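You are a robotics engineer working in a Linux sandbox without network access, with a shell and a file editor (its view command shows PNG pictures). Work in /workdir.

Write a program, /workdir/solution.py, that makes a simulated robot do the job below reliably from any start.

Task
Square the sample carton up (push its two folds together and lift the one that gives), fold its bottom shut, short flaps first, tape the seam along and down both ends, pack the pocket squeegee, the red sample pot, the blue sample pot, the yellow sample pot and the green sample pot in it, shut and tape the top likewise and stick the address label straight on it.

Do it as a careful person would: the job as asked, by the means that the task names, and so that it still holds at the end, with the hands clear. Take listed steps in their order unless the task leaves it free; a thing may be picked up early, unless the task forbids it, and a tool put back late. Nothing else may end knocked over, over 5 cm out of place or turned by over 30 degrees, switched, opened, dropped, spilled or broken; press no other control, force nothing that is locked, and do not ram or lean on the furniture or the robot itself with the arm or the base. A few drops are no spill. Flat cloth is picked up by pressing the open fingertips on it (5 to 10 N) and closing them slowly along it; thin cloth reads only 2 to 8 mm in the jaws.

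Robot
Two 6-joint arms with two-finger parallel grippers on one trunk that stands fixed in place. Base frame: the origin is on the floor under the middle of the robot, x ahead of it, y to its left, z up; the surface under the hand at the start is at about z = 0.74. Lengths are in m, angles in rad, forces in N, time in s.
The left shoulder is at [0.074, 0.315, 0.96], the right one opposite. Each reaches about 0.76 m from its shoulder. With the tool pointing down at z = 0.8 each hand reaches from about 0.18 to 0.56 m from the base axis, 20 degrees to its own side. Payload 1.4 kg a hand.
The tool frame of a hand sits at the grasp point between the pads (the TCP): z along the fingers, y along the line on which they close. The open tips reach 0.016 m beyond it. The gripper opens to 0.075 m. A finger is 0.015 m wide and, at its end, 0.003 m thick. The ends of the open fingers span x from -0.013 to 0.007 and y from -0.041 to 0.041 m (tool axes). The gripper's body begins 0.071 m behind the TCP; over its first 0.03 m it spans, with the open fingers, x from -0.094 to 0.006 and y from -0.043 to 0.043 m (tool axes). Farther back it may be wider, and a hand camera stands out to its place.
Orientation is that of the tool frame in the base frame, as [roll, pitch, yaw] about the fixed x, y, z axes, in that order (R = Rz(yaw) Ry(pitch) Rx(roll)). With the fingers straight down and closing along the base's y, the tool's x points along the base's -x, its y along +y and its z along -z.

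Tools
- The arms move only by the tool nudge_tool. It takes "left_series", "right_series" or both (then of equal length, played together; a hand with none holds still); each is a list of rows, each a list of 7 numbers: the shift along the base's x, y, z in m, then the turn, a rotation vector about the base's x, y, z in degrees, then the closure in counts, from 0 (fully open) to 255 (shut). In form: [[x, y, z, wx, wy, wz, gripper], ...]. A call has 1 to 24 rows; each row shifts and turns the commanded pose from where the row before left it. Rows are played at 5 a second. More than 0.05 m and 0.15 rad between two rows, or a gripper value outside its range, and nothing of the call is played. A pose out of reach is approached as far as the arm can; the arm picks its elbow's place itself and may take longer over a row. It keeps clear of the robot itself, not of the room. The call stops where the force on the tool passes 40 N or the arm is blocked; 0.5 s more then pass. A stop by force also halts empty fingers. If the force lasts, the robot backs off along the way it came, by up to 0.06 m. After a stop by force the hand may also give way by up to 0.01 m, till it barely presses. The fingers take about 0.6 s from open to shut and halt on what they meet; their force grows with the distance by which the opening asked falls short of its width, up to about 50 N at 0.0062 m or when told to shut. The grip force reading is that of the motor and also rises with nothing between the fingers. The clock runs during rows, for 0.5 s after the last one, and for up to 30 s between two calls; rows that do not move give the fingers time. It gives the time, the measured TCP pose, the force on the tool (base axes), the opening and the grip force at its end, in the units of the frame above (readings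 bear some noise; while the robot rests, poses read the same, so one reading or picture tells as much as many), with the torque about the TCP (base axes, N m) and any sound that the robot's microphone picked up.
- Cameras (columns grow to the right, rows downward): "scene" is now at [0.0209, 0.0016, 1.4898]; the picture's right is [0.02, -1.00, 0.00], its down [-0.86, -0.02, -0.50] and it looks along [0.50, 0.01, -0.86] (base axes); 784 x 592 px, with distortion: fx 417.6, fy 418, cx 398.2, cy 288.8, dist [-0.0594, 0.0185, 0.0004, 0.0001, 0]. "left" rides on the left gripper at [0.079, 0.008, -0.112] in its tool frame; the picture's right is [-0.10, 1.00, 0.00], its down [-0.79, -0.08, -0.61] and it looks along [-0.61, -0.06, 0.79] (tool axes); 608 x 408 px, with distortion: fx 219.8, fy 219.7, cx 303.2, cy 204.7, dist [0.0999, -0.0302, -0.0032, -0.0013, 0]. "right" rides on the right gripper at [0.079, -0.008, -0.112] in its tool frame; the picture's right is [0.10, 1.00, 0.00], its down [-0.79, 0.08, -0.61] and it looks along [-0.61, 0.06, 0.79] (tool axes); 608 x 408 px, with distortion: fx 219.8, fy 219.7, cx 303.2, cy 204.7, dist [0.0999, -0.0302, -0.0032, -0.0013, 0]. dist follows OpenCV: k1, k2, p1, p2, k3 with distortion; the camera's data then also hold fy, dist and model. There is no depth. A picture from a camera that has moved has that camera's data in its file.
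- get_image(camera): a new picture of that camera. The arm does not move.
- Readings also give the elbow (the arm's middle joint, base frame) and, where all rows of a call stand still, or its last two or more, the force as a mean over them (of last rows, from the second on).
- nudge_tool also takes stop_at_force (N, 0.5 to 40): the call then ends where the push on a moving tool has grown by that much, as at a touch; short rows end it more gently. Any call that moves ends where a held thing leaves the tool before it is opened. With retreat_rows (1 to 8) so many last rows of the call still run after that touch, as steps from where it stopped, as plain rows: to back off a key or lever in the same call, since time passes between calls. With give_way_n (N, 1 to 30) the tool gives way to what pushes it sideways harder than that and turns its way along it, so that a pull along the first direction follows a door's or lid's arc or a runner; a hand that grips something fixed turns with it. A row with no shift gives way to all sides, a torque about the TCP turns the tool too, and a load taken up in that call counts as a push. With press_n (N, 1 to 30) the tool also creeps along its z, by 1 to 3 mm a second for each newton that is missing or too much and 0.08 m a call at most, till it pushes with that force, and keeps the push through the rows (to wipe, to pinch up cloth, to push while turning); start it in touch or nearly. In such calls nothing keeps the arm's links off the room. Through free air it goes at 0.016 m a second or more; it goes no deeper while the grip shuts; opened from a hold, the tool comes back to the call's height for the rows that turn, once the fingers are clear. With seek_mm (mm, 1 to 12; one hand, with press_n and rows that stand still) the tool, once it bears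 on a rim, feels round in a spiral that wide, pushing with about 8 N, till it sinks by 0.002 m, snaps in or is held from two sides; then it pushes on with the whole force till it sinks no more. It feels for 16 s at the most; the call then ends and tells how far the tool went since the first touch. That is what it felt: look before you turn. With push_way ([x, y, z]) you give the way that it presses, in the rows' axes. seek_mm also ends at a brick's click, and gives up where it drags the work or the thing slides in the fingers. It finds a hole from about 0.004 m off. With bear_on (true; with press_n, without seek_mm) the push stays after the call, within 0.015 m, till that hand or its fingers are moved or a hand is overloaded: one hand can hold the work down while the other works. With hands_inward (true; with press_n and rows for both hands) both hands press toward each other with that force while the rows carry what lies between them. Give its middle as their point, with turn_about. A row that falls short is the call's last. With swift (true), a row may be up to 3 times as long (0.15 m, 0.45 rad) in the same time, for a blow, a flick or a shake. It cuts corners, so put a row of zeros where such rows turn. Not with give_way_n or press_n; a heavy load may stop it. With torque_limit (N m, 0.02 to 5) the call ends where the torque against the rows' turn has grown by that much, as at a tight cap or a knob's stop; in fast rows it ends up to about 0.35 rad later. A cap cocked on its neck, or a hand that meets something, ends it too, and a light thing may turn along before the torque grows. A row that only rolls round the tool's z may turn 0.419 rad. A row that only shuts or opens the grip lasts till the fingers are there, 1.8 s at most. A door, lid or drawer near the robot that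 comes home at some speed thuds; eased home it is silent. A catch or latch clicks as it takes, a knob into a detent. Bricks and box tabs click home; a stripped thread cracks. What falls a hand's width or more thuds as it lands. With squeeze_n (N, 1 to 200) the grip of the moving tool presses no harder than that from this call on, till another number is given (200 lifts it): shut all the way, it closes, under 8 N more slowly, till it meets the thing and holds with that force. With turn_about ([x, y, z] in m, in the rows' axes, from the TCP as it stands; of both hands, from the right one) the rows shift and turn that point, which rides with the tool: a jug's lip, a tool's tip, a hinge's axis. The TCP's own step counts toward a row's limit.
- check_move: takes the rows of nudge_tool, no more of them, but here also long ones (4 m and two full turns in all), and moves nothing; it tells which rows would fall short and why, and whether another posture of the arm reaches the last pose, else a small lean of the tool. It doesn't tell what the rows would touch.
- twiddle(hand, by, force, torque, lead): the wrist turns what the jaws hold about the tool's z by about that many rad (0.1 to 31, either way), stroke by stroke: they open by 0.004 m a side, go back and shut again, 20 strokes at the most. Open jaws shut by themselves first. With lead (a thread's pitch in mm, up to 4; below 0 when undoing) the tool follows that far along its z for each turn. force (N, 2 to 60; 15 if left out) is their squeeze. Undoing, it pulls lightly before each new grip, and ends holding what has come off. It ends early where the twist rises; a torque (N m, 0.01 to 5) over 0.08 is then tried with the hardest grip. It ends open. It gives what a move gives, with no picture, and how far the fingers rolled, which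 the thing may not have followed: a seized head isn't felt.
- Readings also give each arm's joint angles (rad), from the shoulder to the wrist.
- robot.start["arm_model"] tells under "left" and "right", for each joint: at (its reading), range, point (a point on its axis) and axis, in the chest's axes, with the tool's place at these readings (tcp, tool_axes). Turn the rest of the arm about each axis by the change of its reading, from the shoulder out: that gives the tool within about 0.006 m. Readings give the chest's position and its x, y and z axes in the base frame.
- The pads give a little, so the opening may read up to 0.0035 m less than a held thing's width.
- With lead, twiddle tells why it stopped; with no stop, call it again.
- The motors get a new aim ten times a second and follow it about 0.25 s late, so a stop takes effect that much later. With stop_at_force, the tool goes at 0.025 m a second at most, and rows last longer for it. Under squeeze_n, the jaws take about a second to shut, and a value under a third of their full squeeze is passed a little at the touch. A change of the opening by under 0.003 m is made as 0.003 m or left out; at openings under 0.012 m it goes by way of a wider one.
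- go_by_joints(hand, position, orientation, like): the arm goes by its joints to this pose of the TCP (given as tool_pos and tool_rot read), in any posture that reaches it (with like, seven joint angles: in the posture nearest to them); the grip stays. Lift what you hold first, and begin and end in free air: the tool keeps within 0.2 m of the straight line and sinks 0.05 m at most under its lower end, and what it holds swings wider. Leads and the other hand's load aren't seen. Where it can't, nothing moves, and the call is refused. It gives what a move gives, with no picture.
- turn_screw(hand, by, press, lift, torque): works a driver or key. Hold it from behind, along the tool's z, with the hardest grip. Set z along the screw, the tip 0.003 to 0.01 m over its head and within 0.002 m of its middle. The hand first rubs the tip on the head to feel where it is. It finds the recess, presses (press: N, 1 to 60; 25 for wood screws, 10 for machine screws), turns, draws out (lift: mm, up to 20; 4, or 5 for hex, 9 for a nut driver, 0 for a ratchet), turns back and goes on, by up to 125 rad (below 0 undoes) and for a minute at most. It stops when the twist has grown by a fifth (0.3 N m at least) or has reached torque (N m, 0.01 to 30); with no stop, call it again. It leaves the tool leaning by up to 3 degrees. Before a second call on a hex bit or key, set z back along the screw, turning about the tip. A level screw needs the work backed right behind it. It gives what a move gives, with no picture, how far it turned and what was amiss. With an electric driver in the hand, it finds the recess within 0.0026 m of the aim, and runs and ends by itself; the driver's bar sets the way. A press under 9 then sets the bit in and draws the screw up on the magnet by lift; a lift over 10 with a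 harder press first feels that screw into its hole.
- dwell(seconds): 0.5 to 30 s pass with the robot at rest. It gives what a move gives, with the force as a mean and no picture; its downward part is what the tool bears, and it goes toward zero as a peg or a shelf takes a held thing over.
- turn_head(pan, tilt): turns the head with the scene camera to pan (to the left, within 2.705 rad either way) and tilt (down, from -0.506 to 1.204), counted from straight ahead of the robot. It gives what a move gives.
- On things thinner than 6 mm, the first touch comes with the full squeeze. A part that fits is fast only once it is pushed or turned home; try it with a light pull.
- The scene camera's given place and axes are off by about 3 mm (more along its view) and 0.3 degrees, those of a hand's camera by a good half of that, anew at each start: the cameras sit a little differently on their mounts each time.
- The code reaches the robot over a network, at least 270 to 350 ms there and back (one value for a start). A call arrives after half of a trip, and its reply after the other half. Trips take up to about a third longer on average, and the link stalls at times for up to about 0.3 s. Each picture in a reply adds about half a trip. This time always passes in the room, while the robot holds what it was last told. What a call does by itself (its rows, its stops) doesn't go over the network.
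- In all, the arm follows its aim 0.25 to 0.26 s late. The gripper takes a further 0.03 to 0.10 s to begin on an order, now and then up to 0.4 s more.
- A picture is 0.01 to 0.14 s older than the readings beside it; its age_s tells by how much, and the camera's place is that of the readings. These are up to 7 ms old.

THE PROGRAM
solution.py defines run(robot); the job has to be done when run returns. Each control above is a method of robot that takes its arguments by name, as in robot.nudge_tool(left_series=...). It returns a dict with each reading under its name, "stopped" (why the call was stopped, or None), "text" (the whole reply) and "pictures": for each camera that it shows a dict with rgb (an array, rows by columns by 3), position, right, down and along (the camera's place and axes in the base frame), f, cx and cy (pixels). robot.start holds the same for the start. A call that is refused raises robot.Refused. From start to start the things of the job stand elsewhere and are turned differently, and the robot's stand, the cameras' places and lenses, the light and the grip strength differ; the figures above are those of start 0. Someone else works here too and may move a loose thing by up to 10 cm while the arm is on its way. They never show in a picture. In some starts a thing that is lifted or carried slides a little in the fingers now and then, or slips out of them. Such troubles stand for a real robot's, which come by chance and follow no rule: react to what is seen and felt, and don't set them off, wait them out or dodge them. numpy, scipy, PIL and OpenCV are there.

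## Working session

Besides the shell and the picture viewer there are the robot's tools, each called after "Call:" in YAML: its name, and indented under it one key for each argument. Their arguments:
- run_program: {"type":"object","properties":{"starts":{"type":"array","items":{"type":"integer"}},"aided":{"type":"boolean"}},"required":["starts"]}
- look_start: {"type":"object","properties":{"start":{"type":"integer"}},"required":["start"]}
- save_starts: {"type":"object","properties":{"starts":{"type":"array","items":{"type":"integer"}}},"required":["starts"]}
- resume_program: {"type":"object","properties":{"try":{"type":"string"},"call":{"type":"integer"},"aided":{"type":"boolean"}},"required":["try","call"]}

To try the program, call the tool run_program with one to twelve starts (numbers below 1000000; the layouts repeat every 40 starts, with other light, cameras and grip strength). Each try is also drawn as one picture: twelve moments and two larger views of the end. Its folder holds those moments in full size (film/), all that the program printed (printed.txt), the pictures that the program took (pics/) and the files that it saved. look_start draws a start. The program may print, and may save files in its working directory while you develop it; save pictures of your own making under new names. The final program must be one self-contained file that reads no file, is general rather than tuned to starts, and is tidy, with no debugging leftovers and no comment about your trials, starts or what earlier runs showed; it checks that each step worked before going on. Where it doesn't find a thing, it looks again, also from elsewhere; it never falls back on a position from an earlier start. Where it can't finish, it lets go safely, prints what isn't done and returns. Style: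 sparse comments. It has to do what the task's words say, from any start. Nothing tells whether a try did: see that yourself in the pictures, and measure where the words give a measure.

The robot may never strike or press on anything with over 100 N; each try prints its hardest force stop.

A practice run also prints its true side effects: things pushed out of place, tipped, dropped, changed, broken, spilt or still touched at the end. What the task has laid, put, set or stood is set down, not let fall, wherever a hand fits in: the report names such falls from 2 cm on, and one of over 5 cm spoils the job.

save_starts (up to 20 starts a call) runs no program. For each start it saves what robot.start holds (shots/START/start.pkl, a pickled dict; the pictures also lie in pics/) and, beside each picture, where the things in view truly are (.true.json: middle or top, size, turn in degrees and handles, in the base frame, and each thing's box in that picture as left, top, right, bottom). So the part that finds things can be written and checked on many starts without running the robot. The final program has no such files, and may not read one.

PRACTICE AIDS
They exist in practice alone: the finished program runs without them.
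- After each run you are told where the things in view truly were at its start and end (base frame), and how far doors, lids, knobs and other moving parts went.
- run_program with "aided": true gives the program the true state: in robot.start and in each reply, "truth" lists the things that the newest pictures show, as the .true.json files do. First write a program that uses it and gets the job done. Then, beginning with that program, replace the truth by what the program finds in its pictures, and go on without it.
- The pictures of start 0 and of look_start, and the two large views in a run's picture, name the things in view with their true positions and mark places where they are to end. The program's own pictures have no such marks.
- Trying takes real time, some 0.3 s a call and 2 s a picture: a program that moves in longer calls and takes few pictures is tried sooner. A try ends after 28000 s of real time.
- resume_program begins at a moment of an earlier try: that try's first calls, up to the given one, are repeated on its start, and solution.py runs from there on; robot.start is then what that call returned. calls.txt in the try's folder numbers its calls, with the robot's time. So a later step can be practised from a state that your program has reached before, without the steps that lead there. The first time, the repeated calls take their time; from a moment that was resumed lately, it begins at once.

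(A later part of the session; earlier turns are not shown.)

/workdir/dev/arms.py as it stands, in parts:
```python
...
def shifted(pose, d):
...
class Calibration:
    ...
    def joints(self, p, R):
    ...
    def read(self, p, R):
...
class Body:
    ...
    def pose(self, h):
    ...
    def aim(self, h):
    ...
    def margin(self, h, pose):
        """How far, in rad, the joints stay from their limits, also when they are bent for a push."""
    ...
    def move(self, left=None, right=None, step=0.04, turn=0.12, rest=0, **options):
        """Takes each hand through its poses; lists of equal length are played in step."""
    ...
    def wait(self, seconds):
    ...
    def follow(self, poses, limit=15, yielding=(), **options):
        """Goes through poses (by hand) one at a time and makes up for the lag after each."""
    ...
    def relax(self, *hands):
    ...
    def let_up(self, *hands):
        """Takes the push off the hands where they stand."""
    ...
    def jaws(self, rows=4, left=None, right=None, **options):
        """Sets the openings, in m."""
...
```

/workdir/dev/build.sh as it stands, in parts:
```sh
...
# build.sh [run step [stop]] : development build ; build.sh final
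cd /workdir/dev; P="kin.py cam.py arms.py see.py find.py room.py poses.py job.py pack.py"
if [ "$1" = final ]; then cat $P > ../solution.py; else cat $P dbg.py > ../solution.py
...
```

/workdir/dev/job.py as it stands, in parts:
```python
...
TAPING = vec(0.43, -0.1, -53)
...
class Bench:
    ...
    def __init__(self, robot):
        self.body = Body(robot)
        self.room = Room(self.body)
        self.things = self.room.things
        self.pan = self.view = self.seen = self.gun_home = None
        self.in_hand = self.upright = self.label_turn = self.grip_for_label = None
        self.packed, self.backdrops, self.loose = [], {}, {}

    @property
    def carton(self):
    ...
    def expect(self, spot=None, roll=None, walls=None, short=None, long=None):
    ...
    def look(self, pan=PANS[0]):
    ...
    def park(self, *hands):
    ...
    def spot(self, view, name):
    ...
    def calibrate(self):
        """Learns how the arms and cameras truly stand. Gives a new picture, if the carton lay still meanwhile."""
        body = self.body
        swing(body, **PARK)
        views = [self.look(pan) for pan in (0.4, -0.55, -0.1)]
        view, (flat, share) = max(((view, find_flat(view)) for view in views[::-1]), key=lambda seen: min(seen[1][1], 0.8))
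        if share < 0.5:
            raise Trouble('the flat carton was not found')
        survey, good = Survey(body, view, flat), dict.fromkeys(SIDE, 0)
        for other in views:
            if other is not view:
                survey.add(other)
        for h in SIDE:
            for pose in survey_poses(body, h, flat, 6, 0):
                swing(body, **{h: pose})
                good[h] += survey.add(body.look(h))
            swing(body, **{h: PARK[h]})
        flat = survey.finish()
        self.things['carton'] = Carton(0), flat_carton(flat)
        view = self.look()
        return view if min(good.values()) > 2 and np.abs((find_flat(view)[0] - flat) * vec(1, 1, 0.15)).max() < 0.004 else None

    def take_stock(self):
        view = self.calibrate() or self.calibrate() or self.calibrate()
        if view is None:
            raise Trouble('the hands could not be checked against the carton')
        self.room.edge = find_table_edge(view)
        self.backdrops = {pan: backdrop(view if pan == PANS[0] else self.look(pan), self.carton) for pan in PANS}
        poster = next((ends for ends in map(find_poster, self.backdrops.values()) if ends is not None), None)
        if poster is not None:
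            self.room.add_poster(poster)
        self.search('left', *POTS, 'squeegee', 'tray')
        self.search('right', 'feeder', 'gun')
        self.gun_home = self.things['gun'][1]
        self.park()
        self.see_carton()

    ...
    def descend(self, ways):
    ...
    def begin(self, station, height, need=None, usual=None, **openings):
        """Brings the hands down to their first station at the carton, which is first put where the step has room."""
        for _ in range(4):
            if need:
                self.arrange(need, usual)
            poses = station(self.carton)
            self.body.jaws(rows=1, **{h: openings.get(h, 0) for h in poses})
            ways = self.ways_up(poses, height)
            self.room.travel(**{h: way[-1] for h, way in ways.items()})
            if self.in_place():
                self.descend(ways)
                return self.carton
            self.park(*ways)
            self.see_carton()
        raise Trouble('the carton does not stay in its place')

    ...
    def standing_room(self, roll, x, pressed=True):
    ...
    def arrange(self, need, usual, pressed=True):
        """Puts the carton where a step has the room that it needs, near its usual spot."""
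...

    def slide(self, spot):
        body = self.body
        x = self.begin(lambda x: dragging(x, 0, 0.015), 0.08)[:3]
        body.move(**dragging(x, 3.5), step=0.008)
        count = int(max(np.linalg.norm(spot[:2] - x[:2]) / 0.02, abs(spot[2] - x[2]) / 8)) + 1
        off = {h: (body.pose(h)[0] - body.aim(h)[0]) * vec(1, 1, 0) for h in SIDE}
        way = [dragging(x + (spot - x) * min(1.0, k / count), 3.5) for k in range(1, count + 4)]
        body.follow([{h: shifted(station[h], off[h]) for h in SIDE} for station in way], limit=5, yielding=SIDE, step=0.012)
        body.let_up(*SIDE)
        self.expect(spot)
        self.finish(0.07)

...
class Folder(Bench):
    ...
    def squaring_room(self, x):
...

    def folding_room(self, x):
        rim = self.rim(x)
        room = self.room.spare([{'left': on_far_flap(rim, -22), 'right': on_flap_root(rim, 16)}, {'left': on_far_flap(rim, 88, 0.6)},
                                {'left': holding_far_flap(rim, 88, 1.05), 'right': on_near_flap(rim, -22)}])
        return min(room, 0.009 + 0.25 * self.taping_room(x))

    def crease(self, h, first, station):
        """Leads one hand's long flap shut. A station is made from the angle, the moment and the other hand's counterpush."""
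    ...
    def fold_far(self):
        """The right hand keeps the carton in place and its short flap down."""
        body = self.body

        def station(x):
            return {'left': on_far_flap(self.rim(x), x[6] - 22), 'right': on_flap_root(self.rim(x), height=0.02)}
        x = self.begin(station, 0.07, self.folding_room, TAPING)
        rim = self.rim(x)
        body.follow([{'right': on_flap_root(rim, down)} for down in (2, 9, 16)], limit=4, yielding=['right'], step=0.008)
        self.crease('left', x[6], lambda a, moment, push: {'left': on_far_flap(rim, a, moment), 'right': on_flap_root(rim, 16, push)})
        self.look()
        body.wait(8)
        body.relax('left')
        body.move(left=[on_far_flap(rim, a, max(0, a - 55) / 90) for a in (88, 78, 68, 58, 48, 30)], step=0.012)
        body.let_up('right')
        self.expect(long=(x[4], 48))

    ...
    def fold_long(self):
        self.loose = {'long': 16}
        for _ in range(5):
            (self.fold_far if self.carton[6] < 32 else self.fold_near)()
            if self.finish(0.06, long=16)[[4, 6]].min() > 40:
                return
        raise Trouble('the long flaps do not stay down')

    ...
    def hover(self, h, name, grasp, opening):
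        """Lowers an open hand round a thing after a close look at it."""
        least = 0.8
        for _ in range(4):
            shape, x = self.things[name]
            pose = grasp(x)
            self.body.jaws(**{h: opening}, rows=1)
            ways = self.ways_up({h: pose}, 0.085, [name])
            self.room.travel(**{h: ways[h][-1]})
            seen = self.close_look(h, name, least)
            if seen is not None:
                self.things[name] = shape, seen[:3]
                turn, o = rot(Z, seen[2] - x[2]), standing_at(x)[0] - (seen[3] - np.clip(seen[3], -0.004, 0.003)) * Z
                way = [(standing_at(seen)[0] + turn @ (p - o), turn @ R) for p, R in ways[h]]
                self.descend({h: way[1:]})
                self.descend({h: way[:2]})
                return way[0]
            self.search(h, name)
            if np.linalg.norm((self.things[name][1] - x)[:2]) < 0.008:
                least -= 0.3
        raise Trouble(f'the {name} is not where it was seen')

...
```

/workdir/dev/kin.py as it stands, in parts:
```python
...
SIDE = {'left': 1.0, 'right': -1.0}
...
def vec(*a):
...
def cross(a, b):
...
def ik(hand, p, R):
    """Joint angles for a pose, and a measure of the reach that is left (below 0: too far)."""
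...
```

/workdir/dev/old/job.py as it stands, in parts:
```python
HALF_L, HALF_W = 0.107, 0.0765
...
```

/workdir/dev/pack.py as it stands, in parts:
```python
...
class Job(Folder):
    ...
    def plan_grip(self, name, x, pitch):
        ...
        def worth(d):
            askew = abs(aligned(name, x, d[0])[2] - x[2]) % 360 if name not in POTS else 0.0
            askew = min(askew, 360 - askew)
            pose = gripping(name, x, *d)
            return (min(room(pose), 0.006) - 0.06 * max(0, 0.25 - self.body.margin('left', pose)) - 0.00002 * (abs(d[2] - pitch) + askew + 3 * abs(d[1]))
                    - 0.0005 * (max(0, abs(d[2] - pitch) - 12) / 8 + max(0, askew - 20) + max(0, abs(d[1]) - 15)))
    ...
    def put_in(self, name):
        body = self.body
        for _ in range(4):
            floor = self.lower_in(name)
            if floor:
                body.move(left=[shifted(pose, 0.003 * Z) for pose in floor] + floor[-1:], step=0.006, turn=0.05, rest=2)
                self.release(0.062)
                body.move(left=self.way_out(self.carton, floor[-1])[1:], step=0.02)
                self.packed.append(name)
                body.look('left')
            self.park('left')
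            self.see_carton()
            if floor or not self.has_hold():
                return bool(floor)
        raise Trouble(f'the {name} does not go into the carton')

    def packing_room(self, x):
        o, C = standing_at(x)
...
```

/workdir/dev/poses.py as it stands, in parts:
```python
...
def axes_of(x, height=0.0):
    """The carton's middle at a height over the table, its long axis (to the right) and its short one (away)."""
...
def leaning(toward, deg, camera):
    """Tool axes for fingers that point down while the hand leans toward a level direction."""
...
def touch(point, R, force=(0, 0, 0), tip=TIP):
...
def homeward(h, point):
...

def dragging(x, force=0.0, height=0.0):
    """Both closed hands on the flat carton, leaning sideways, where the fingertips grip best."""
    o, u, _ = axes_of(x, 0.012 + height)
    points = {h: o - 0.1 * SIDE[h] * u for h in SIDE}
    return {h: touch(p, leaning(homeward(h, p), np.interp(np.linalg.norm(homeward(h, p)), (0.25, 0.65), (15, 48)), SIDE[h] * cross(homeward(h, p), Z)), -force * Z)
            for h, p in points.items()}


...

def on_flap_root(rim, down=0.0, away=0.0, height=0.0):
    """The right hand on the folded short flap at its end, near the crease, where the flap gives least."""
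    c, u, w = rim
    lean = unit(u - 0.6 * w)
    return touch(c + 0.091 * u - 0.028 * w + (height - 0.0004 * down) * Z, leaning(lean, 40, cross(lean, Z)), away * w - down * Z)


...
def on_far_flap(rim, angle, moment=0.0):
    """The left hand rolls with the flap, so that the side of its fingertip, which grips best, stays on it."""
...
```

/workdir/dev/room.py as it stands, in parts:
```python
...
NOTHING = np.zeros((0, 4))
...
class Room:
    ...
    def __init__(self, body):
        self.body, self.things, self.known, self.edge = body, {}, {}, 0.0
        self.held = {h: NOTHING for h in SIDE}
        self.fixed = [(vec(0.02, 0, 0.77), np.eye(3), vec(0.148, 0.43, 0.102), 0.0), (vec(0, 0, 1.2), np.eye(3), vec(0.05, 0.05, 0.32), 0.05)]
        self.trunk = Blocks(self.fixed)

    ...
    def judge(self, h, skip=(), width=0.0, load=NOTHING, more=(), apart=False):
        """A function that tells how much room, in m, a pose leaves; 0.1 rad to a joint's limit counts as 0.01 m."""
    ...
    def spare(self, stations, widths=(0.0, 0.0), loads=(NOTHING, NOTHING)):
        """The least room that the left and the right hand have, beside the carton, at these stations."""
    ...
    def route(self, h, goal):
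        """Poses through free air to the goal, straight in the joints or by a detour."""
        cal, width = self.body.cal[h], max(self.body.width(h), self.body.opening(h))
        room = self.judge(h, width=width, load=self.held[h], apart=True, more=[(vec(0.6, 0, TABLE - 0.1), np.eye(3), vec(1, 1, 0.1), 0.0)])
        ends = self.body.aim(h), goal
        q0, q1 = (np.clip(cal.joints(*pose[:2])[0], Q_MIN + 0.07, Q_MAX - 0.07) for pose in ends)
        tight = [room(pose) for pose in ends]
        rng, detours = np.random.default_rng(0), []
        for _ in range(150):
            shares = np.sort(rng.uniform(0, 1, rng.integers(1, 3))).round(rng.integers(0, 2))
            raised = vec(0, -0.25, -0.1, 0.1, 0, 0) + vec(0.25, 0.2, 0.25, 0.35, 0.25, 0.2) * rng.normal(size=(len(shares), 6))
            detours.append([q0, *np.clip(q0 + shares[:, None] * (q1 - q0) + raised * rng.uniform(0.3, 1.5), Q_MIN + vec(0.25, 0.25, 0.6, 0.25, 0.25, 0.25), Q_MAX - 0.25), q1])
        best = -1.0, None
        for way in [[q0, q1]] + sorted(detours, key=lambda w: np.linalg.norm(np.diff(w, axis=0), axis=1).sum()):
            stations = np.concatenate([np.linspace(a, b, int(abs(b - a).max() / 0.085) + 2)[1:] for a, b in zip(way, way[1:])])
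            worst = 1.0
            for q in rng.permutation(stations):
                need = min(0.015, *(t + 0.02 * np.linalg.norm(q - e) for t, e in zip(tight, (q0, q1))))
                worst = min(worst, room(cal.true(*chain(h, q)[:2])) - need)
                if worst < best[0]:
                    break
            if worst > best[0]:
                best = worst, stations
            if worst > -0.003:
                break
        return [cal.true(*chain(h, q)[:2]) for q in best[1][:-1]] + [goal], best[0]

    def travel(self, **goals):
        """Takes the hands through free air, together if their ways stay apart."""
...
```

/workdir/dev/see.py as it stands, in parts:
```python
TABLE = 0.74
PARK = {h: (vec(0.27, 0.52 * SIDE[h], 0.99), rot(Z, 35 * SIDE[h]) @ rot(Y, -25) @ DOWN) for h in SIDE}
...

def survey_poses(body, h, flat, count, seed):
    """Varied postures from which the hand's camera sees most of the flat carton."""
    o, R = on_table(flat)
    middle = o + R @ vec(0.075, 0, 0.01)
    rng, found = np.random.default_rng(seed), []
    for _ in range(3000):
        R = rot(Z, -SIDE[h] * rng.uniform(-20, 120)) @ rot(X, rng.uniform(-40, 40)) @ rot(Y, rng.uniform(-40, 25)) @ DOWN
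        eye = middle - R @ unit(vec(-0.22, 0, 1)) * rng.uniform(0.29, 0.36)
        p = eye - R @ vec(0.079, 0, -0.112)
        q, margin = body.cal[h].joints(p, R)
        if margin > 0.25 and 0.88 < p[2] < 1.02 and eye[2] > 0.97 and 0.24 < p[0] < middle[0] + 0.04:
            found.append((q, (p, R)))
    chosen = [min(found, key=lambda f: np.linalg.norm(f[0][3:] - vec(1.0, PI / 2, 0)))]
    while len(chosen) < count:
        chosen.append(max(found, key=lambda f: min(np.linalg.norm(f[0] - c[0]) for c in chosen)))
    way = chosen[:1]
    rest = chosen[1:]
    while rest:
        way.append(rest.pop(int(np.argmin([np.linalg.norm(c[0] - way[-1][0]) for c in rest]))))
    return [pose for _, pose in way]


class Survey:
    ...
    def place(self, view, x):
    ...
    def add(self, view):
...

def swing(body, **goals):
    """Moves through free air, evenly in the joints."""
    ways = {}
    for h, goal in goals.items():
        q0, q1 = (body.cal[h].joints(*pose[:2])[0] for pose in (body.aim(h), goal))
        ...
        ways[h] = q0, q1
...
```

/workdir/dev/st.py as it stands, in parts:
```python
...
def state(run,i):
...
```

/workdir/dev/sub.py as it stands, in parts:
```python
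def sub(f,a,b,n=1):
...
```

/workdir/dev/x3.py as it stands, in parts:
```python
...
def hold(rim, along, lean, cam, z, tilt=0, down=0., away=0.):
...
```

```bash
cd /workdir/dev; cat sub.py; cat > e.py <<'E'
from sub import sub
sub('poses.py','''def dragging(x, force=0.0, height=0.0):
    """Both closed hands on the flat carton, leaning sideways, where the fingertips grip best."""
    o, u, _ = axes_of(x, 0.012 + height)
    points = {h: o - 0.1 * SIDE[h] * u for h in SIDE}
    return {h: touch(p, leaning(homeward(h, p), np.interp(np.linalg.norm(homeward(h, p)), (0.25, 0.65), (15, 48)), SIDE[h] * cross(homeward(h, p), Z)), -force * Z)
            for h, p in points.items()}
''','''def dragging(h, x, before, force=0.0, height=0.0):
    """A closed hand on the flat carton, leaning sideways, where the fingertips grip best."""
    point, last = (o - 0.1 * SIDE[h] * u for o, u, _ in (axes_of(y, 0.012 + height) for y in (x, before)))
    home, ahead = homeward(h, point), (point - last) / (np.linalg.norm(point - last) + 0.002)
    R = leaning(home, np.interp(np.linalg.norm(home), (0.25, 0.65), (15, 48)), SIDE[h] * cross(home, Z))
    return touch(point, R, force * (0.3 * ahead - Z))
''')
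sub('job.py','''        x = self.begin(lambda x: dragging(x, 0, 0.015), 0.08)[:3]
        body.move(**dragging(x, 3.5), step=0.008)
        count = int(max(np.linalg.norm(spot[:2] - x[:2]) / 0.02, abs(spot[2] - x[2]) / 8)) + 1
        off = {h: (body.pose(h)[0] - body.aim(h)[0]) * vec(1, 1, 0) for h in SIDE}
        way = [dragging(x + (spot - x) * min(1.0, k / count), 3.5) for k in range(1, count + 4)]
        body.follow([{h: shifted(station[h], off[h]) for h in SIDE} for station in way], limit=5, yielding=SIDE, step=0.012)
''','''        x = self.begin(lambda x: {h: dragging(h, x, x, 0, 0.015) for h in SIDE}, 0.08)[:3]
        body.move(**{h: [dragging(h, x, x, force) for force in (0, 6)] for h in SIDE}, step=0.008)
        off = {h: (body.pose(h)[0] - body.aim(h)[0]) * vec(1, 1, 0) for h in SIDE}
        way = [*self.sliding_way(x, spot), spot, spot]
        body.follow([{h: shifted(dragging(h, b, a, 6), off[h]) for h in SIDE} for a, b in zip(way, way[1:])], limit=5, yielding=SIDE, step=0.012)
''')
sub('job.py','''    def slide(self, spot):
''','''    def sliding_way(self, x, spot):
        """Spots that lead the flat carton past the things beside it."""
        def leg(a, b):
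            return np.linspace(a, b, int(max(np.linalg.norm((b - a)[:2]) / 0.02, abs(b - a)[2] / 8)) + 2)

        def room(way):
            rooms = [min(0.02, self.standing_room(0, np.r_[y, self.carton[3:]])) for y in way]
            return min(rooms) + 0.2 * np.mean(rooms) - 0.0002 * len(way)
        halfways = (x + (spot - x) * shares for shares in product((0, 0.5, 1), repeat=3))
        return max((np.r_[leg(x, halfway), leg(halfway, spot)[1:]] for halfway in halfways), key=room)

    def slide(self, spot):
''')
sub('poses.py','''def on_flap_root(rim, down=0.0, away=0.0, height=0.0):
''','''def on_flap_root(rim, share=0.0, away=0.0, height=0.0):
''')
sub('poses.py','''(height - 0.0004 * down) * Z, leaning(lean, 40, cross(lean, Z)), away * w - down * Z)
''','''(height - 0.0064 * share) * Z, leaning(lean, 40, cross(lean, Z)), away * w - 16 * share * Z)


def astride_near_flap(rim, share=0.0, away=0.0, height=0.0):
    """The right hand's jaws on the upright near flap, just above its crease."""
    c, u, w = rim
    return touch(c + 0.075 * u - (HALF_W - 0.001) * w + (0.014 + height) * Z, leaning(u, 6, -u), away * w - 6 * share * Z)
''')
sub('job.py','''        """The right hand keeps the carton in place and its short flap down."""
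        body = self.body

        def station(x):
            return {'left': on_far_flap(self.rim(x), x[6] - 22), 'right': on_flap_root(self.rim(x), height=0.02)}
        x = self.begin(station, 0.07, self.folding_room, TAPING)
        rim = self.rim(x)
        body.follow([{'right': on_flap_root(rim, down)} for down in (2, 9, 16)], limit=4, yielding=['right'], step=0.008)
        self.crease('left', x[6], lambda a, moment, push: {'left': on_far_flap(rim, a, moment), 'right': on_flap_root(rim, 16, push)})
        self.look()
        body.wait(8)
        body.relax('left')
        body.move(left=[on_far_flap(rim, a, max(0, a - 55) / 90) for a in (88, 78, 68, 58, 48, 30)], step=0.012)
        body.let_up('right')
''','''        """The right hand keeps the carton in place."""
        body, (hold, opening) = self.body, self.steadying()

        def station(x):
            return {'left': on_far_flap(self.rim(x), x[6] - 22), 'right': hold(self.rim(x), height=0.02)}
        x = self.begin(station, 0.07, self.folding_room, TAPING, right=opening)
        rim = self.rim(x)
        try:
            if opening:
                body.move(right=hold(rim), step=0.008)
                body.jaws(right=0.001)
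            body.follow([{'right': hold(rim, share)} for share in (0.12, 0.55, 1)], limit=4, yielding=['right'], step=0.008)
            self.crease('left', x[6], lambda a, moment, push: {'left': on_far_flap(rim, a, moment), 'right': hold(rim, 1, push)})
            self.look()
            body.wait(8)
            body.relax('left')
            body.move(left=[on_far_flap(rim, a, max(0, a - 55) / 90) for a in (88, 78, 68, 58, 48, 30)], step=0.012)
        finally:
            body.let_up(*SIDE)
            body.jaws(right=opening)
        body.move(right=shifted(body.aim('right'), 0.025 * Z), step=0.012)
''')
sub('job.py','''    def folding_room(self, x):
        rim = self.rim(x)
        room = self.room.spare([{'left': on_far_flap(rim, -22), 'right': on_flap_root(rim, 16)}''','''    def steadying(self):
        """The right hand's hold and opening while the far flap is folded. Over the goods it must keep the short flap down."""
        return (on_flap_root, 0.0) if self.packed else (astride_near_flap, 0.04)

    def folding_room(self, x):
        rim = self.rim(x)
        room = self.room.spare([{'left': on_far_flap(rim, -22), 'right': self.steadying()[0](rim, 1)}''')
sub('job.py','> 0.72\n','> 0.45\n')
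# survey
sub('job.py','swing(body, **PARK)','self.park()')
sub('job.py','''            for pose in survey_poses(body, h, flat, 6, 0):
                swing(body, **{h: pose})
                good[h] += survey.add(body.look(h))
            swing(body, **{h: PARK[h]})
''','''            for pose in survey_poses(h, flat, self.room.judge(h, width=0.075), self.rng):
                self.room.travel(**{h: pose})
                good[h] += survey.add(body.look(h))
            self.park(h)
''')
sub('job.py','''        self.packed, self.backdrops, self.loose = [], {}, {}
''','''        self.packed, self.backdrops, self.loose = [], {}, {}
        self.rng = np.random.default_rng(0)
''')
sub('see.py','def survey_poses(body, h, flat, count, seed):','def survey_poses(h, flat, room, rng, count=6):')
sub('see.py','''    rng, found = np.random.default_rng(seed), []
''','''    found = []
''')
sub('see.py','''        q, margin = body.cal[h].joints(p, R)
        if margin > 0.25 and 0.88 < p[2] < 1.02 and eye[2] > 0.97 and 0.24 < p[0] < middle[0] + 0.04:
            found.append((q, (p, R)))
''','''        if 0.88 < p[2] < 1.02 and eye[2] > 0.97 and 0.24 < p[0] < middle[0] + 0.04 and room((p, R)) > 0.022:
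            found.append((ik(h, p, R)[0], (p, R)))
''')
s=open('see.py').read(); open('see.py','w').write(s[:s.index('\n\ndef swing')])
E
python3 e.py; head -14 kin.py; tail -5 see.py; cat build.sh
```

```text
def sub(f,a,b,n=1):
    s=open(f).read(); assert s.count(a)>=1,(f,a); open(f,'w').write(s.replace(a,b) if n==0 else s.replace(a,b,n))
import re

import cv2
import numpy as np
from scipy.ndimage import map_coordinates
from scipy.optimize import least_squares
from scipy.spatial.distance import cdist
from scipy.spatial.transform import Rotation

PI = np.pi
X, Y, Z = np.eye(3)
SIDE = {'left': 1.0, 'right': -1.0}
OTHER = {'left': 'right', 'right': 'left'}
DOWN = np.diag([-1.0, 1.0, -1.0])

    def finish(self):
        self.x = self.solve(self.shots, np.s_[:], 1.0)
        self.apply()
        return self.x[:3].copy()
#!/bin/bash
# build.sh [run step [stop]] : development build ; build.sh final
cd /workdir/dev; P="kin.py cam.py arms.py see.py find.py room.py poses.py job.py pack.py"
if [ "$1" = final ]; then cat $P > ../solution.py; else cat $P dbg.py > ../solution.py
[ -n "$2" ] && [ "$1" != - ] && { R=$(basename $(ls -d ../runs/$1* | head -1)); echo "RESUME = '$R', $2" >> ../solution.py; grep -h "^== $2 \|^== end" ../runs/$R/log.txt; }
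[ -n "$3" ] && echo "STOP = $3" >> ../solution.py; [ -n "$4" ] && cat $4 >> ../solution.py; fi; python3 -m py_compile ../solution.py
```

```bash
cd /workdir/dev; cat > e.py <<'E'
from sub import sub
sub('kin.py','import re\n','import re\nfrom itertools import product\n')
sub('room.py','''        self.held = {h: NOTHING for h in SIDE}
''','''        self.held, self.unknown_below = dict.fromkeys(SIDE, NOTHING), TABLE + 0.09
''')
sub('room.py','vec(0.6, 0, TABLE - 0.1)','vec(0.6, 0, self.unknown_below - 0.1)')
sub('job.py','''        self.gun_home = self.things['gun'][1]
''','''        self.gun_home, self.room.unknown_below = self.things['gun'][1], TABLE
''')
sub('job.py','''        for _ in range(4):
            shape, x = self.things[name]''','''        for _ in range(5):
            shape, x = self.things[name]''')
sub('job.py','''                self.descend({h: way[1:]})
''','''                if np.linalg.norm(seen[:2] - x[:2]) > 0.005 and min(self.body.margin(h, pose) for pose in way[:3]) < 0.07:
                    continue
                self.descend({h: way[1:]})
''')
sub('pack.py','''        body = self.body
        for _ in range(4):
            floor''','''        body = self.body
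        for _ in range(3):
            floor''')
sub('pack.py','''                return bool(floor)
''','''                return bool(floor)
            if self.packing_room(self.carton) < -0.005:
                break
''')
sub('pack.py','''            return (min(room(pose), 0.006) - 0.06 * max(0, 0.25 - self.body.margin('left', pose)) -''','''            margin = min(self.body.margin('left', shifted(pose, d * X)) for d in (0, 0.008))
            return (min(room(pose), 0.006) - 0.06 * max(0, 0.25 - margin) -''')
E
python3 e.py; cat > x3.py <<'E'
from st import *
for run in ('070_start46','070_start47','070_start55','068_start12'):
    j = state(run, 1)
    def slide(spot):
        t=time.time(); way=j.sliding_way(j.carton[:3],spot)
        print(run, j.carton[:3].round(3), spot.round(3), len(way), [round(j.standing_room(0,np.r_[y,j.carton[3:]])*1000) for y in way], way[len(way)//2].round(3), time.time()-t); j.expect(spot)
    j.slide=slide
    j.arrange(j.squaring_room,(.38,-.12,-95)); print(j.squaring_room(j.carton))
    for h in SIDE:
        t=time.time(); P=survey_poses(h, vec(.33,-.19,-1.5), j.room.judge(h,width=.075), j.rng); print(len(P), round(time.time()-t,1), end=' ')
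E
./r x3.py; grep -n -B3 -A16 '#762 see' ../runs/070_start57/log.txt | cut -c1-140 | tail -17
```

```text
070_start46 [  0.482  -0.097 -64.968] [  0.38  -0.2  -95.  ] 10 [-5, 13, 24, 36, 41, 24, 22, 25, 25, 25] [  0.397  -0.14  -77.481] 1.890326738357544
0.012
6 1.7 6 1.8 070_start47 [  0.501  -0.036 -79.222] [  0.38  -0.12 -95.  ] 13 [28, 28, 28, 32, 43, 40, 34, 34, 29, 26, 36, 44, 48] [  0.397  -0.036 -79.222] 1.704735517501831
0.012
6 1.7 6 1.9 070_start55 [  0.448  -0.166 -76.187] [  0.351  -0.178 -97.052] 7 [18, 19, 12, 16, 5, 9, 8] [  0.39   -0.166 -88.706] 1.2404515743255615
0.005443266735256882
6 1.7 6 1.7 068_start12 [  0.357  -0.101 -80.958] [   0.38    -0.076 -100.455] 5 [35, 35, 50, 54, 54] [  0.365  -0.092 -87.457] 0.8858599662780762
0.012
6 1.7 6 1.7 119:  #762 see_carton [426 -104 -55.1 87.6 56 88 53 88] 0.88  | T [ 426 -103  792] -143.0 bt=52 bw=92 rt=89 rw=88
120-  arranged [426 -104 -55.1] need 14 stand 25 clamp 15
121-  !! #767 descend<hover<lift_gun right margin -0.03 at 0/3 j6
122-  !! #768 descend<hover<lift_gun right margin -0.03 at 0/1 j6
123-  !! #769 descend<hover<lift_gun right margin -0.03 at 0/1 j6
124-  !! #770 descend<hover<lift_gun right margin -0.05 at 0/1 j6
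125-  !! #771 descend<hover<lift_gun right margin -0.05 at 0/1 j6
126-  !! #772 descend<hover<lift_gun right margin -0.05 at 0/1 j6
127-  #772 hover gun [496 -458 22.0] err [-5 0 -0.0] [1.1]
128-  !! #774 rise<take_gun<tape right margin -0.02 at 0/5 j6
129-  #775 see_carton [427 -104 -55.0 87.6 56 88 53 88] 0.88  | T [ 426 -103  792] -143.0 bt=52 bw=92 Ft=53 rt=89 rw=88
130-  #779 still_there 0.83
131-  #789 see_carton [426 -104 -54.9 87.6 90 88 90 88] 1.09  | T [ 426 -103  792] -55.3 bt=90 bw=92 Ft=90 lt=92 lw=88 rt=90 rw=88
132-  #796 nudge_tool ['heard: snap, rip']
133-  #832 nudge_tool ['heard: snap']
134-  #850 see_carton [426 -103 -54.8 87.6 90 88 90 88] 0.85  | T [ 426 -103  792] -143.2 bt=90 bw=92 rt=90 rw=88
135-  taped 1.0
```

```bash
cd /workdir/dev; ./build.sh - 0 99
```

```text
(no output)
```

Call:
run_program:
  starts: [40,46,47,49,50,55,58,59,60,61,62,63]
  aided: true

```text
start 40: the program ran to its end; ended at 1453 s after 617 calls; force stops 2, the hardest at 58 N; side effects: none; picture: runs/071_start40/film.png
truly, at the start (base frame, m): sample carton middle [0.377, -0.039, 0.742], turned -111.0 degrees; pocket squeegee middle [0.518, 0.367, 0.755], turned 152.0 degrees; sample carton inside top [0.336, -0.023, 0.818], turned -111.0 degrees; red sample pot middle [0.514, 0.278, 0.765], turned 137.0 degrees; blue sample pot middle [0.44, 0.322, 0.765], turned 146.0 degrees; yellow sample pot middle [0.471, 0.205, 0.765], turned 155.0 degrees; green sample pot middle [0.397, 0.248, 0.765], turned 164.0 degrees; address label middle [0.484, -0.4, 0.815], turned -90.0 degrees; sample carton back wall middle [0.324, -0.179, 0.751], turned to 178.0 degrees (shut 90.0, open 0.0); sample carton left wall middle [0.388, -0.011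, 0.748], turned to 2.0 degrees (shut 90.0, open 0.0); sample carton front bottom flap middle [0.294, -0.007, 0.742], turned to 0.0 degrees (shut 90.0, open 0.0); sample carton back bottom flap middle [0.241, -0.147, 0.751], turned to 0.0 degrees (shut 90.0, open 0.0); sample carton left bottom flap middle [0.309, 0.02, 0.748], turned to 0.0 degrees (shut 90.0, open 0.0); sample carton front top flap middle [0.46, -0.071, 0.742], turned to 0.0 degrees (shut 90.0, open 0.0); sample carton back top flap middle [0.407, -0.211, 0.751], turned to 0.0 degrees (shut 90.0, open 0.0); sample carton left top flap middle [0.468, -0.041, 0.748], turned to 0.0 degrees (shut 90.0, open 0.0)
truly, at the end (base frame, m): sample carton middle [0.455, 0.011, 0.792], turned -76.0 degrees; pocket squeegee middle [0.373, 0.007, 0.758], turned 113.0 degrees; red sample pot middle [0.45, 0.289, 0.77], turned 4.0 degrees; blue sample pot middle [0.391, 0.285, 0.765], turned 149.0 degrees; yellow sample pot middle [0.504, 0.267, 0.765], turned 148.0 degrees; green sample pot middle [0.382, 0.233, 0.765], turned -175.0 degrees; address label middle [0.484, -0.4, 0.815], turned -90.0 degrees; red tape gun middle [0.348, -0.544, 0.769], turned 4.0 degrees; label feeder middle [0.51, -0.4, 0.777], turned -90.0 degrees; goods tray middle [0.459, 0.307, 0.746], turned 160.0 degrees; sample carton left top flap middle [0.352, 0.112, 0.874], turned to -25.6 degrees (shut 90.0, open 0.0); sample carton right top flap middle [0.409, -0.126, 0.874], turned to -22.8 degrees (shut 90.0, open 0.0)
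truly, parts that move: sample carton back wall turns from 90 (shut) to 0 (open) degrees: 178 at the start, 45 to 178 on the way, 90.5 at the end; sample carton left wall turns from 90 (shut) to 0 (open) degrees: 2 at the start, 2 to 135 on the way, 89.5 at the end; sample carton front bottom flap turns from 90 (shut) to 0 (open) degrees: 0 at the start, -0.5 to 90.5 on the way, 90.3 at the end; sample carton back bottom flap turns from 90 (shut) to 0 (open) degrees: 0 at the start, 0 to 90.5 on the way, 90.3 at the end; sample carton left bottom flap turns from 90 (shut) to 0 (open) degrees: 0 at the start, 0 to 150.9 on the way, 90 at the end; sample carton front top flap turns from 90 (shut) to 0 (open) degrees: 0 at the start, -0.8 to 2.1 on the way, 1 at the end; sample carton back top flap turns from 90 (shut) to 0 (open) degrees: 0 at the start, -1.8 to 2.3 on the way, 0.5 at the end; sample carton left top flap turns from 90 (shut) to 0 (open) degrees: 0 at the start, -50.3 to 2.3 on the way, -25.6 at the end

start 46: the program ran to its end; ended at 1928 s after 886 calls; force stops 0; side effects: none; picture: runs/071_start46/film.png
truly, at the start (base frame, m): sample carton middle [0.452, -0.03, 0.742], turned -65.0 degrees; pocket squeegee middle [0.518, 0.208, 0.755], turned 92.0 degrees; sample carton inside top [0.412, -0.049, 0.818], turned -65.0 degrees; red sample pot middle [0.438, 0.167, 0.765], turned 77.0 degrees; blue sample pot middle [0.44, 0.253, 0.765], turned 86.0 degrees; yellow sample pot middle [0.353, 0.169, 0.765], turned 95.0 degrees; green sample pot middle [0.355, 0.255, 0.765], turned 104.0 degrees; address label middle [0.586, -0.378, 0.815], turned -94.0 degrees; sample carton left bottom flap middle [0.362, -0.039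, 0.748], turned to 0.0 degrees (shut 90.0, open 0.0); sample carton front bottom flap middle [0.372, -0.068, 0.742], turned to 0.0 degrees (shut 90.0, open 0.0); sample carton back bottom flap middle [0.435, -0.203, 0.751], turned to 0.0 degrees (shut 90.0, open 0.0); sample carton left wall middle [0.439, -0.003, 0.748], turned to 2.0 degrees (shut 90.0, open 0.0); sample carton back wall middle [0.516, -0.166, 0.751], turned to 178.0 degrees (shut 90.0, open 0.0); sample carton left top flap middle [0.516, 0.033, 0.748], turned to 0.0 degrees (shut 90.0, open 0.0); sample carton front top flap middle [0.533, 0.008, 0.742], turned to 0.0 degrees (shut 90.0, open 0.0); sample carton back top flap middle [0.596, -0.128, 0.751], turned to 0.0 degrees (shut 90.0, open 0.0)
truly, at the end (base frame, m): sample carton middle [0.328, -0.145, 0.866], turned -54.0 degrees; pocket squeegee middle [0.518, 0.208, 0.755], turned 92.0 degrees; sample carton inside top [0.39, -0.1, 0.911], turned -54.0 degrees; red sample pot middle [0.438, 0.167, 0.765], turned 77.0 degrees; blue sample pot middle [0.44, 0.253, 0.765], turned 86.0 degrees; yellow sample pot middle [0.353, 0.169, 0.765], turned 95.0 degrees; green sample pot middle [0.355, 0.255, 0.765], turned 104.0 degrees; address label middle [0.586, -0.378, 0.815], turned -94.0 degrees; red tape gun middle [0.518, -0.549, 0.769], turned -1.0 degrees; sample carton front bottom flap middle [0.329, -0.144, 0.955], turned to 1.4 degrees (shut 90.0, open 0.0); sample carton right bottom flap middle [0.433, -0.156, 0.915], turned to 86.9 degrees (shut 90.0, open 0.0); goods tray middle [0.439, 0.21, 0.746], turned 89.0 degrees; label feeder middle [0.612, -0.38, 0.777], turned -94.0 degrees; sample carton right top flap middle [0.455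, -0.188, 0.782], turned to -0.0 degrees (shut 90.0, open 0.0); sample carton front top flap middle [0.329, -0.144, 0.778], turned to 1.9 degrees (shut 90.0, open 0.0)
truly, parts that move: sample carton left bottom flap turns from 90 (shut) to 0 (open) degrees: 0 at the start, 0 to 75.2 on the way, 43.6 at the end; sample carton front bottom flap turns from 90 (shut) to 0 (open) degrees: 0 at the start, -9.1 to 2.8 on the way, 1.4 at the end; sample carton back bottom flap turns from 90 (shut) to 0 (open) degrees: 0 at the start, -10.1 to 5.9 on the way, 1.5 at the end; sample carton left wall turns from 90 (shut) to 0 (open) degrees: 2 at the start, 2 to 135 on the way, 87.9 at the end; sample carton back wall turns from 90 (shut) to 0 (open) degrees: 178 at the start, 45 to 178 on the way, 92.1 at the end; sample carton left top flap turns from 90 (shut) to 0 (open) degrees: 0 at the start, 0 to 0.3 on the way, 0.2 at the end; sample carton front top flap turns from 90 (shut) to 0 (open) degrees: 0 at the start, -2.1 to 14.5 on the way, 1.9 at the end; sample carton back top flap turns from 90 (shut) to 0 (open) degrees: 0 at the start, -4.3 to 1.6 on the way, -1.2 at the end

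start 47: the program ran to its end; ended at 1965 s after 866 calls; force stops 0; side effects: none; picture: runs/071_start47/film.png
truly, at the start (base frame, m): sample carton middle [0.489, 0.037, 0.742], turned -79.0 degrees; pocket squeegee middle [0.443, 0.408, 0.755], turned 150.0 degrees; sample carton inside top [0.445, 0.028, 0.818], turned -79.0 degrees; red sample pot middle [0.437, 0.318, 0.765], turned 135.0 degrees; blue sample pot middle [0.364, 0.364, 0.765], turned 144.0 degrees; yellow sample pot middle [0.391, 0.247, 0.765], turned 153.0 degrees; green sample pot middle [0.319, 0.293, 0.765], turned 162.0 degrees; address label middle [0.584, -0.3, 0.815], turned -90.0 degrees; sample carton front bottom flap middle [0.402, 0.02, 0.742], turned to 0.0 degrees (shut 90.0, open 0.0); sample carton left bottom flap middle [0.4, 0.051, 0.748], turned to 0.0 degrees (shut 90.0, open 0.0); goods tray middle [0.401, 0.341, 0.746], turned 147.0 degrees; sample carton back bottom flap middle [0.429, -0.127, 0.751], turned to 0.0 degrees (shut 90.0, open 0.0); sample carton left wall middle [0.483, 0.066, 0.748], turned to 2.0 degrees (shut 90.0, open 0.0); sample carton back wall middle [0.517, -0.111, 0.751], turned to 178.0 degrees (shut 90.0, open 0.0); sample carton left top flap middle [0.567, 0.082, 0.748], turned to 0.0 degrees (shut 90.0, open 0.0); sample carton front top flap middle [0.576, 0.053, 0.742], turned to 0.0 degrees (shut 90.0, open 0.0)
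truly, at the end (base frame, m): sample carton middle [0.485, -0.059, 0.792], turned -93.0 degrees; yellow sample pot middle [0.452, -0.137, 0.768], turned 81.0 degrees; address label middle [0.385, -0.058, 0.845], turned -2.0 degrees; red tape gun middle [0.455, -0.457, 0.769], turned 27.0 degrees; goods tray middle [0.401, 0.341, 0.746], turned 147.0 degrees; sample carton right wall middle [0.403, -0.165, 0.792], turned to 87.5 degrees (shut 90.0, open 0.0); sample carton right top flap middle [0.403, -0.127, 0.839], turned to 89.9 degrees (shut 90.0, open 0.0)
truly, parts that move: sample carton front bottom flap turns from 90 (shut) to 0 (open) degrees: 0 at the start, -1.5 to 90.4 on the way, 90 at the end; sample carton left bottom flap turns from 90 (shut) to 0 (open) degrees: 0 at the start, 0 to 150.3 on the way, 89.7 at the end; sample carton back bottom flap turns from 90 (shut) to 0 (open) degrees: 0 at the start, -1.5 to 90.4 on the way, 90.2 at the end; sample carton left wall turns from 90 (shut) to 0 (open) degrees: 2 at the start, 2 to 135 on the way, 87.5 at the end; sample carton back wall turns from 90 (shut) to 0 (open) degrees: 178 at the start, 45 to 178 on the way, 92.5 at the end; sample carton left top flap turns from 90 (shut) to 0 (open) degrees: 0 at the start, -50.6 to 150.8 on the way, 91.5 at the end; sample carton front top flap turns from 90 (shut) to 0 (open) degrees: 0 at the start, -0.7 to 90.4 on the way, 90.2 at the end; sample carton back top flap turns from 90 (shut) to 0 (open) degrees: 0 at the start, -0.5 to 90.4 on the way, 90.2 at the end

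start 49: the program ran to its end; ended at 2039 s after 865 calls; force stops 0; side effects: none; picture: runs/071_start49/film.png
truly, at the start (base frame, m): sample carton middle [0.478, -0.06, 0.742], turned -109.0 degrees; pocket squeegee middle [0.514, 0.322, 0.755], turned -101.0 degrees; sample carton inside top [0.436, -0.045, 0.818], turned -109.0 degrees; red sample pot middle [0.601, 0.344, 0.765], turned -116.0 degrees; blue sample pot middle [0.58, 0.261, 0.765], turned -107.0 degrees; yellow sample pot middle [0.684, 0.324, 0.765], turned -98.0 degrees; green sample pot middle [0.663, 0.24, 0.765], turned -89.0 degrees; address label middle [0.588, -0.367, 0.815], turned -100.0 degrees; sample carton back bottom flap middle [0.345, -0.172, 0.751], turned to 0.0 degrees (shut 90.0, open 0.0); sample carton front bottom flap middle [0.394, -0.03, 0.742], turned to 0.0 degrees (shut 90.0, open 0.0); sample carton left bottom flap middle [0.408, -0.003, 0.748], turned to 0.0 degrees (shut 90.0, open 0.0); sample carton back wall middle [0.428, -0.201, 0.751], turned to 178.0 degrees (shut 90.0, open 0.0); sample carton left wall middle [0.488, -0.031, 0.748], turned to 2.0 degrees (shut 90.0, open 0.0); sample carton back top flap middle [0.512, -0.231, 0.751], turned to 0.0 degrees (shut 90.0, open 0.0); sample carton left top flap middle [0.568, -0.06, 0.748], turned to 0.0 degrees (shut 90.0, open 0.0); sample carton front top flap middle [0.562, -0.089, 0.742], turned to 0.0 degrees (shut 90.0, open 0.0)
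truly, at the end (base frame, m): sample carton middle [0.485, -0.064, 0.792], turned -93.0 degrees; yellow sample pot middle [0.451, -0.141, 0.768], turned 173.0 degrees; address label middle [0.383, -0.063, 0.845], turned -3.0 degrees; red tape gun middle [0.538, -0.571, 0.769], turned 26.0 degrees; sample carton right wall middle [0.403, -0.169, 0.792], turned to 87.9 degrees (shut 90.0, open 0.0); label feeder middle [0.614, -0.372, 0.777], turned -100.0 degrees; sample carton right top flap middle [0.403, -0.131, 0.839], turned to 89.9 degrees (shut 90.0, open 0.0)
truly, parts that move: sample carton back bottom flap turns from 90 (shut) to 0 (open) degrees: 0 at the start, -2.6 to 90.4 on the way, 90.2 at the end; sample carton front bottom flap turns from 90 (shut) to 0 (open) degrees: 0 at the start, -2.3 to 90.4 on the way, 90 at the end; sample carton left bottom flap turns from 90 (shut) to 0 (open) degrees: 0 at the start, 0 to 150.5 on the way, 89.7 at the end; sample carton back wall turns from 90 (shut) to 0 (open) degrees: 178 at the start, 45 to 178 on the way, 92.1 at the end; sample carton left wall turns from 90 (shut) to 0 (open) degrees: 2 at the start, 2 to 135 on the way, 87.9 at the end; sample carton back top flap turns from 90 (shut) to 0 (open) degrees: 0 at the start, -0.1 to 90.4 on the way, 90.2 at the end; sample carton left top flap turns from 90 (shut) to 0 (open) degrees: 0 at the start, -48.7 to 150.3 on the way, 91.3 at the end; sample carton front top flap turns from 90 (shut) to 0 (open) degrees: 0 at the start, -0.3 to 90.4 on the way, 90.2 at the end

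start 50: the program ran to its end; ended at 1661 s after 692 calls; force stops 0; side effects: parcel tray tipped; parcel tray on the floor; sample red on the floor; sample blue on the floor; sample yellow on the floor; sample green on the floor; picture: runs/071_start50/film.png
truly, at the start (base frame, m): sample carton middle [0.452, 0.03, 0.742], turned -93.0 degrees; pocket squeegee middle [0.637, 0.424, 0.755], turned 161.0 degrees; sample carton inside top [0.408, 0.032, 0.818], turned -93.0 degrees; red sample pot middle [0.647, 0.335, 0.765], turned 146.0 degrees; blue sample pot middle [0.567, 0.368, 0.765], turned 155.0 degrees; yellow sample pot middle [0.614, 0.256, 0.765], turned 164.0 degrees; green sample pot middle [0.535, 0.289, 0.765], turned 173.0 degrees; address label middle [0.634, -0.35, 0.815], turned -90.0 degrees; sample carton back bottom flap middle [0.355, -0.115, 0.751], turned to 0.0 degrees (shut 90.0, open 0.0); sample carton front bottom flap middle [0.363, 0.035, 0.742], turned to 0.0 degrees (shut 90.0, open 0.0); sample carton left bottom flap middle [0.369, 0.065, 0.748], turned to 0.0 degrees (shut 90.0, open 0.0); sample carton back wall middle [0.444, -0.12, 0.751], turned to 178.0 degrees (shut 90.0, open 0.0); sample carton left wall middle [0.454, 0.06, 0.748], turned to 2.0 degrees (shut 90.0, open 0.0); sample carton back top flap middle [0.532, -0.125, 0.751], turned to 0.0 degrees (shut 90.0, open 0.0); sample carton left top flap middle [0.539, 0.055, 0.748], turned to 0.0 degrees (shut 90.0, open 0.0); sample carton front top flap middle [0.541, 0.025, 0.742], turned to 0.0 degrees (shut 90.0, open 0.0)
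truly, at the end (base frame, m): sample carton middle [0.456, -0.006, 0.792], turned -77.0 degrees; pocket squeegee middle [0.283, 0.386, 0.011], turned 74.0 degrees; red sample pot middle [-0.185, 0.329, 0.027], turned -115.0 degrees; green sample pot middle [0.183, 0.807, 0.026], turned -144.0 degrees; address label middle [0.634, -0.35, 0.815], turned -90.0 degrees; red tape gun middle [0.499, -0.524, 0.769], turned 20.0 degrees; sample carton right top flap middle [0.41, -0.144, 0.874], turned to -23.0 degrees (shut 90.0, open 0.0); sample carton left top flap middle [0.352, 0.094, 0.873], turned to -26.1 degrees (shut 90.0, open 0.0)
truly, parts that move: sample carton back bottom flap turns from 90 (shut) to 0 (open) degrees: 0 at the start, 0 to 90.4 on the way, 90.2 at the end; sample carton front bottom flap turns from 90 (shut) to 0 (open) degrees: 0 at the start, -0.3 to 90.4 on the way, 90.2 at the end; sample carton left bottom flap turns from 90 (shut) to 0 (open) degrees: 0 at the start, 0 to 149.4 on the way, 89.9 at the end; sample carton back wall turns from 90 (shut) to 0 (open) degrees: 178 at the start, 45 to 178 on the way, 92.3 at the end; sample carton left wall turns from 90 (shut) to 0 (open) degrees: 2 at the start, 2 to 135 on the way, 87.7 at the end; sample carton back top flap turns from 90 (shut) to 0 (open) degrees: 0 at the start, -1.4 to 0.7 on the way, 0.7 at the end; sample carton left top flap turns from 90 (shut) to 0 (open) degrees: 0 at the start, -50.2 to 1.1 on the way, -26.1 at the end; sample carton front top flap turns from 90 (shut) to 0 (open) degrees: 0 at the start, 0 to 2.2 on the way, 0.5 at the end

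start 55: the program ran to its end; ended at 1960 s after 846 calls; force stops 0; side effects: none; picture: runs/071_start55/film.png
truly, at the start (base frame, m): sample carton middle [0.43, -0.096, 0.742], turned -76.0 degrees; pocket squeegee middle [0.379, 0.1, 0.755], turned 17.0 degrees; sample carton inside top [0.387, -0.107, 0.818], turned -76.0 degrees; red sample pot middle [0.319, 0.166, 0.765], turned 2.0 degrees; blue sample pot middle [0.402, 0.187, 0.765], turned 11.0 degrees; yellow sample pot middle [0.298, 0.249, 0.765], turned 20.0 degrees; green sample pot middle [0.382, 0.269, 0.765], turned 29.0 degrees; address label middle [0.498, -0.423, 0.815], turned -93.0 degrees; sample carton left bottom flap middle [0.341, -0.087, 0.748], turned to 0.0 degrees (shut 90.0, open 0.0); sample carton front bottom flap middle [0.344, -0.117, 0.742], turned to 0.0 degrees (shut 90.0, open 0.0); goods tray middle [0.36, 0.177, 0.746], turned 14.0 degrees; sample carton left wall middle [0.423, -0.067, 0.748], turned to 2.0 degrees (shut 90.0, open 0.0); sample carton back bottom flap middle [0.38, -0.263, 0.751], turned to 0.0 degrees (shut 90.0, open 0.0); sample carton back wall middle [0.466, -0.242, 0.751], turned to 178.0 degrees (shut 90.0, open 0.0); sample carton left top flap middle [0.506, -0.047, 0.748], turned to 0.0 degrees (shut 90.0, open 0.0); sample carton front top flap middle [0.517, -0.075, 0.742], turned to 0.0 degrees (shut 90.0, open 0.0)
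truly, at the end (base frame, m): sample carton middle [0.487, -0.094, 0.792], turned -93.0 degrees; yellow sample pot middle [0.454, -0.167, 0.768], turned -5.0 degrees; green sample pot middle [0.383, -0.162, 0.768], turned -61.0 degrees; address label middle [0.381, -0.088, 0.845], turned -3.0 degrees; red tape gun middle [0.407, -0.627, 0.769], turned 19.0 degrees; label feeder middle [0.524, -0.424, 0.777], turned -93.0 degrees; sample carton right wall middle [0.405, -0.2, 0.792], turned to 87.5 degrees (shut 90.0, open 0.0); sample carton right top flap middle [0.405, -0.161, 0.839], turned to 89.9 degrees (shut 90.0, open 0.0); goods tray middle [0.36, 0.177, 0.746], turned 14.0 degrees
truly, parts that move: sample carton left bottom flap turns from 90 (shut) to 0 (open) degrees: 0 at the start, 0 to 150.2 on the way, 89.7 at the end; sample carton front bottom flap turns from 90 (shut) to 0 (open) degrees: 0 at the start, -0.3 to 90.4 on the way, 90 at the end; sample carton left wall turns from 90 (shut) to 0 (open) degrees: 2 at the start, 2 to 135 on the way, 87.5 at the end; sample carton back bottom flap turns from 90 (shut) to 0 (open) degrees: 0 at the start, 0 to 90.4 on the way, 90.1 at the end; sample carton back wall turns from 90 (shut) to 0 (open) degrees: 178 at the start, 45 to 178 on the way, 92.5 at the end; sample carton left top flap turns from 90 (shut) to 0 (open) degrees: 0 at the start, -48.8 to 150.8 on the way, 91.5 at the end; sample carton front top flap turns from 90 (shut) to 0 (open) degrees: 0 at the start, 0 to 90.4 on the way, 90.2 at the end; sample carton back top flap turns from 90 (shut) to 0 (open) degrees: 0 at the start, -2.3 to 90.4 on the way, 90.2 at the end

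start 58: the program ran to its end; ended at 454 s after 182 calls; force stops 0; side effects: none; picture: runs/071_start58/film.png
truly, at the start (base frame, m): sample carton middle [0.478, -0.077, 0.742], turned -103.0 degrees; pocket squeegee middle [0.681, 0.254, 0.755], turned 97.0 degrees; sample carton inside top [0.435, -0.067, 0.818], turned -103.0 degrees; red sample pot middle [0.606, 0.206, 0.765], turned 82.0 degrees; blue sample pot middle [0.599, 0.291, 0.765], turned 91.0 degrees; yellow sample pot middle [0.521, 0.199, 0.765], turned 100.0 degrees; green sample pot middle [0.515, 0.285, 0.765], turned 109.0 degrees; address label middle [0.579, -0.381, 0.815], turned -92.0 degrees; sample carton right bottom flap middle [0.354, -0.233, 0.744], turned to -0.0 degrees (shut 90.0, open 0.0); red tape gun middle [0.485, -0.557, 0.769], turned 6.0 degrees; sample carton right wall middle [0.436, -0.252, 0.744], turned to 2.0 degrees (shut 90.0, open 0.0); sample carton back bottom flap middle [0.357, -0.202, 0.751], turned to 0.0 degrees (shut 90.0, open 0.0); sample carton back wall middle [0.443, -0.223, 0.751], turned to 178.0 degrees (shut 90.0, open 0.0); sample carton right top flap middle [0.519, -0.272, 0.744], turned to -0.0 degrees (shut 90.0, open 0.0); label feeder middle [0.605, -0.382, 0.777], turned -92.0 degrees; sample carton back top flap middle [0.53, -0.244, 0.751], turned to 0.0 degrees (shut 90.0, open 0.0)
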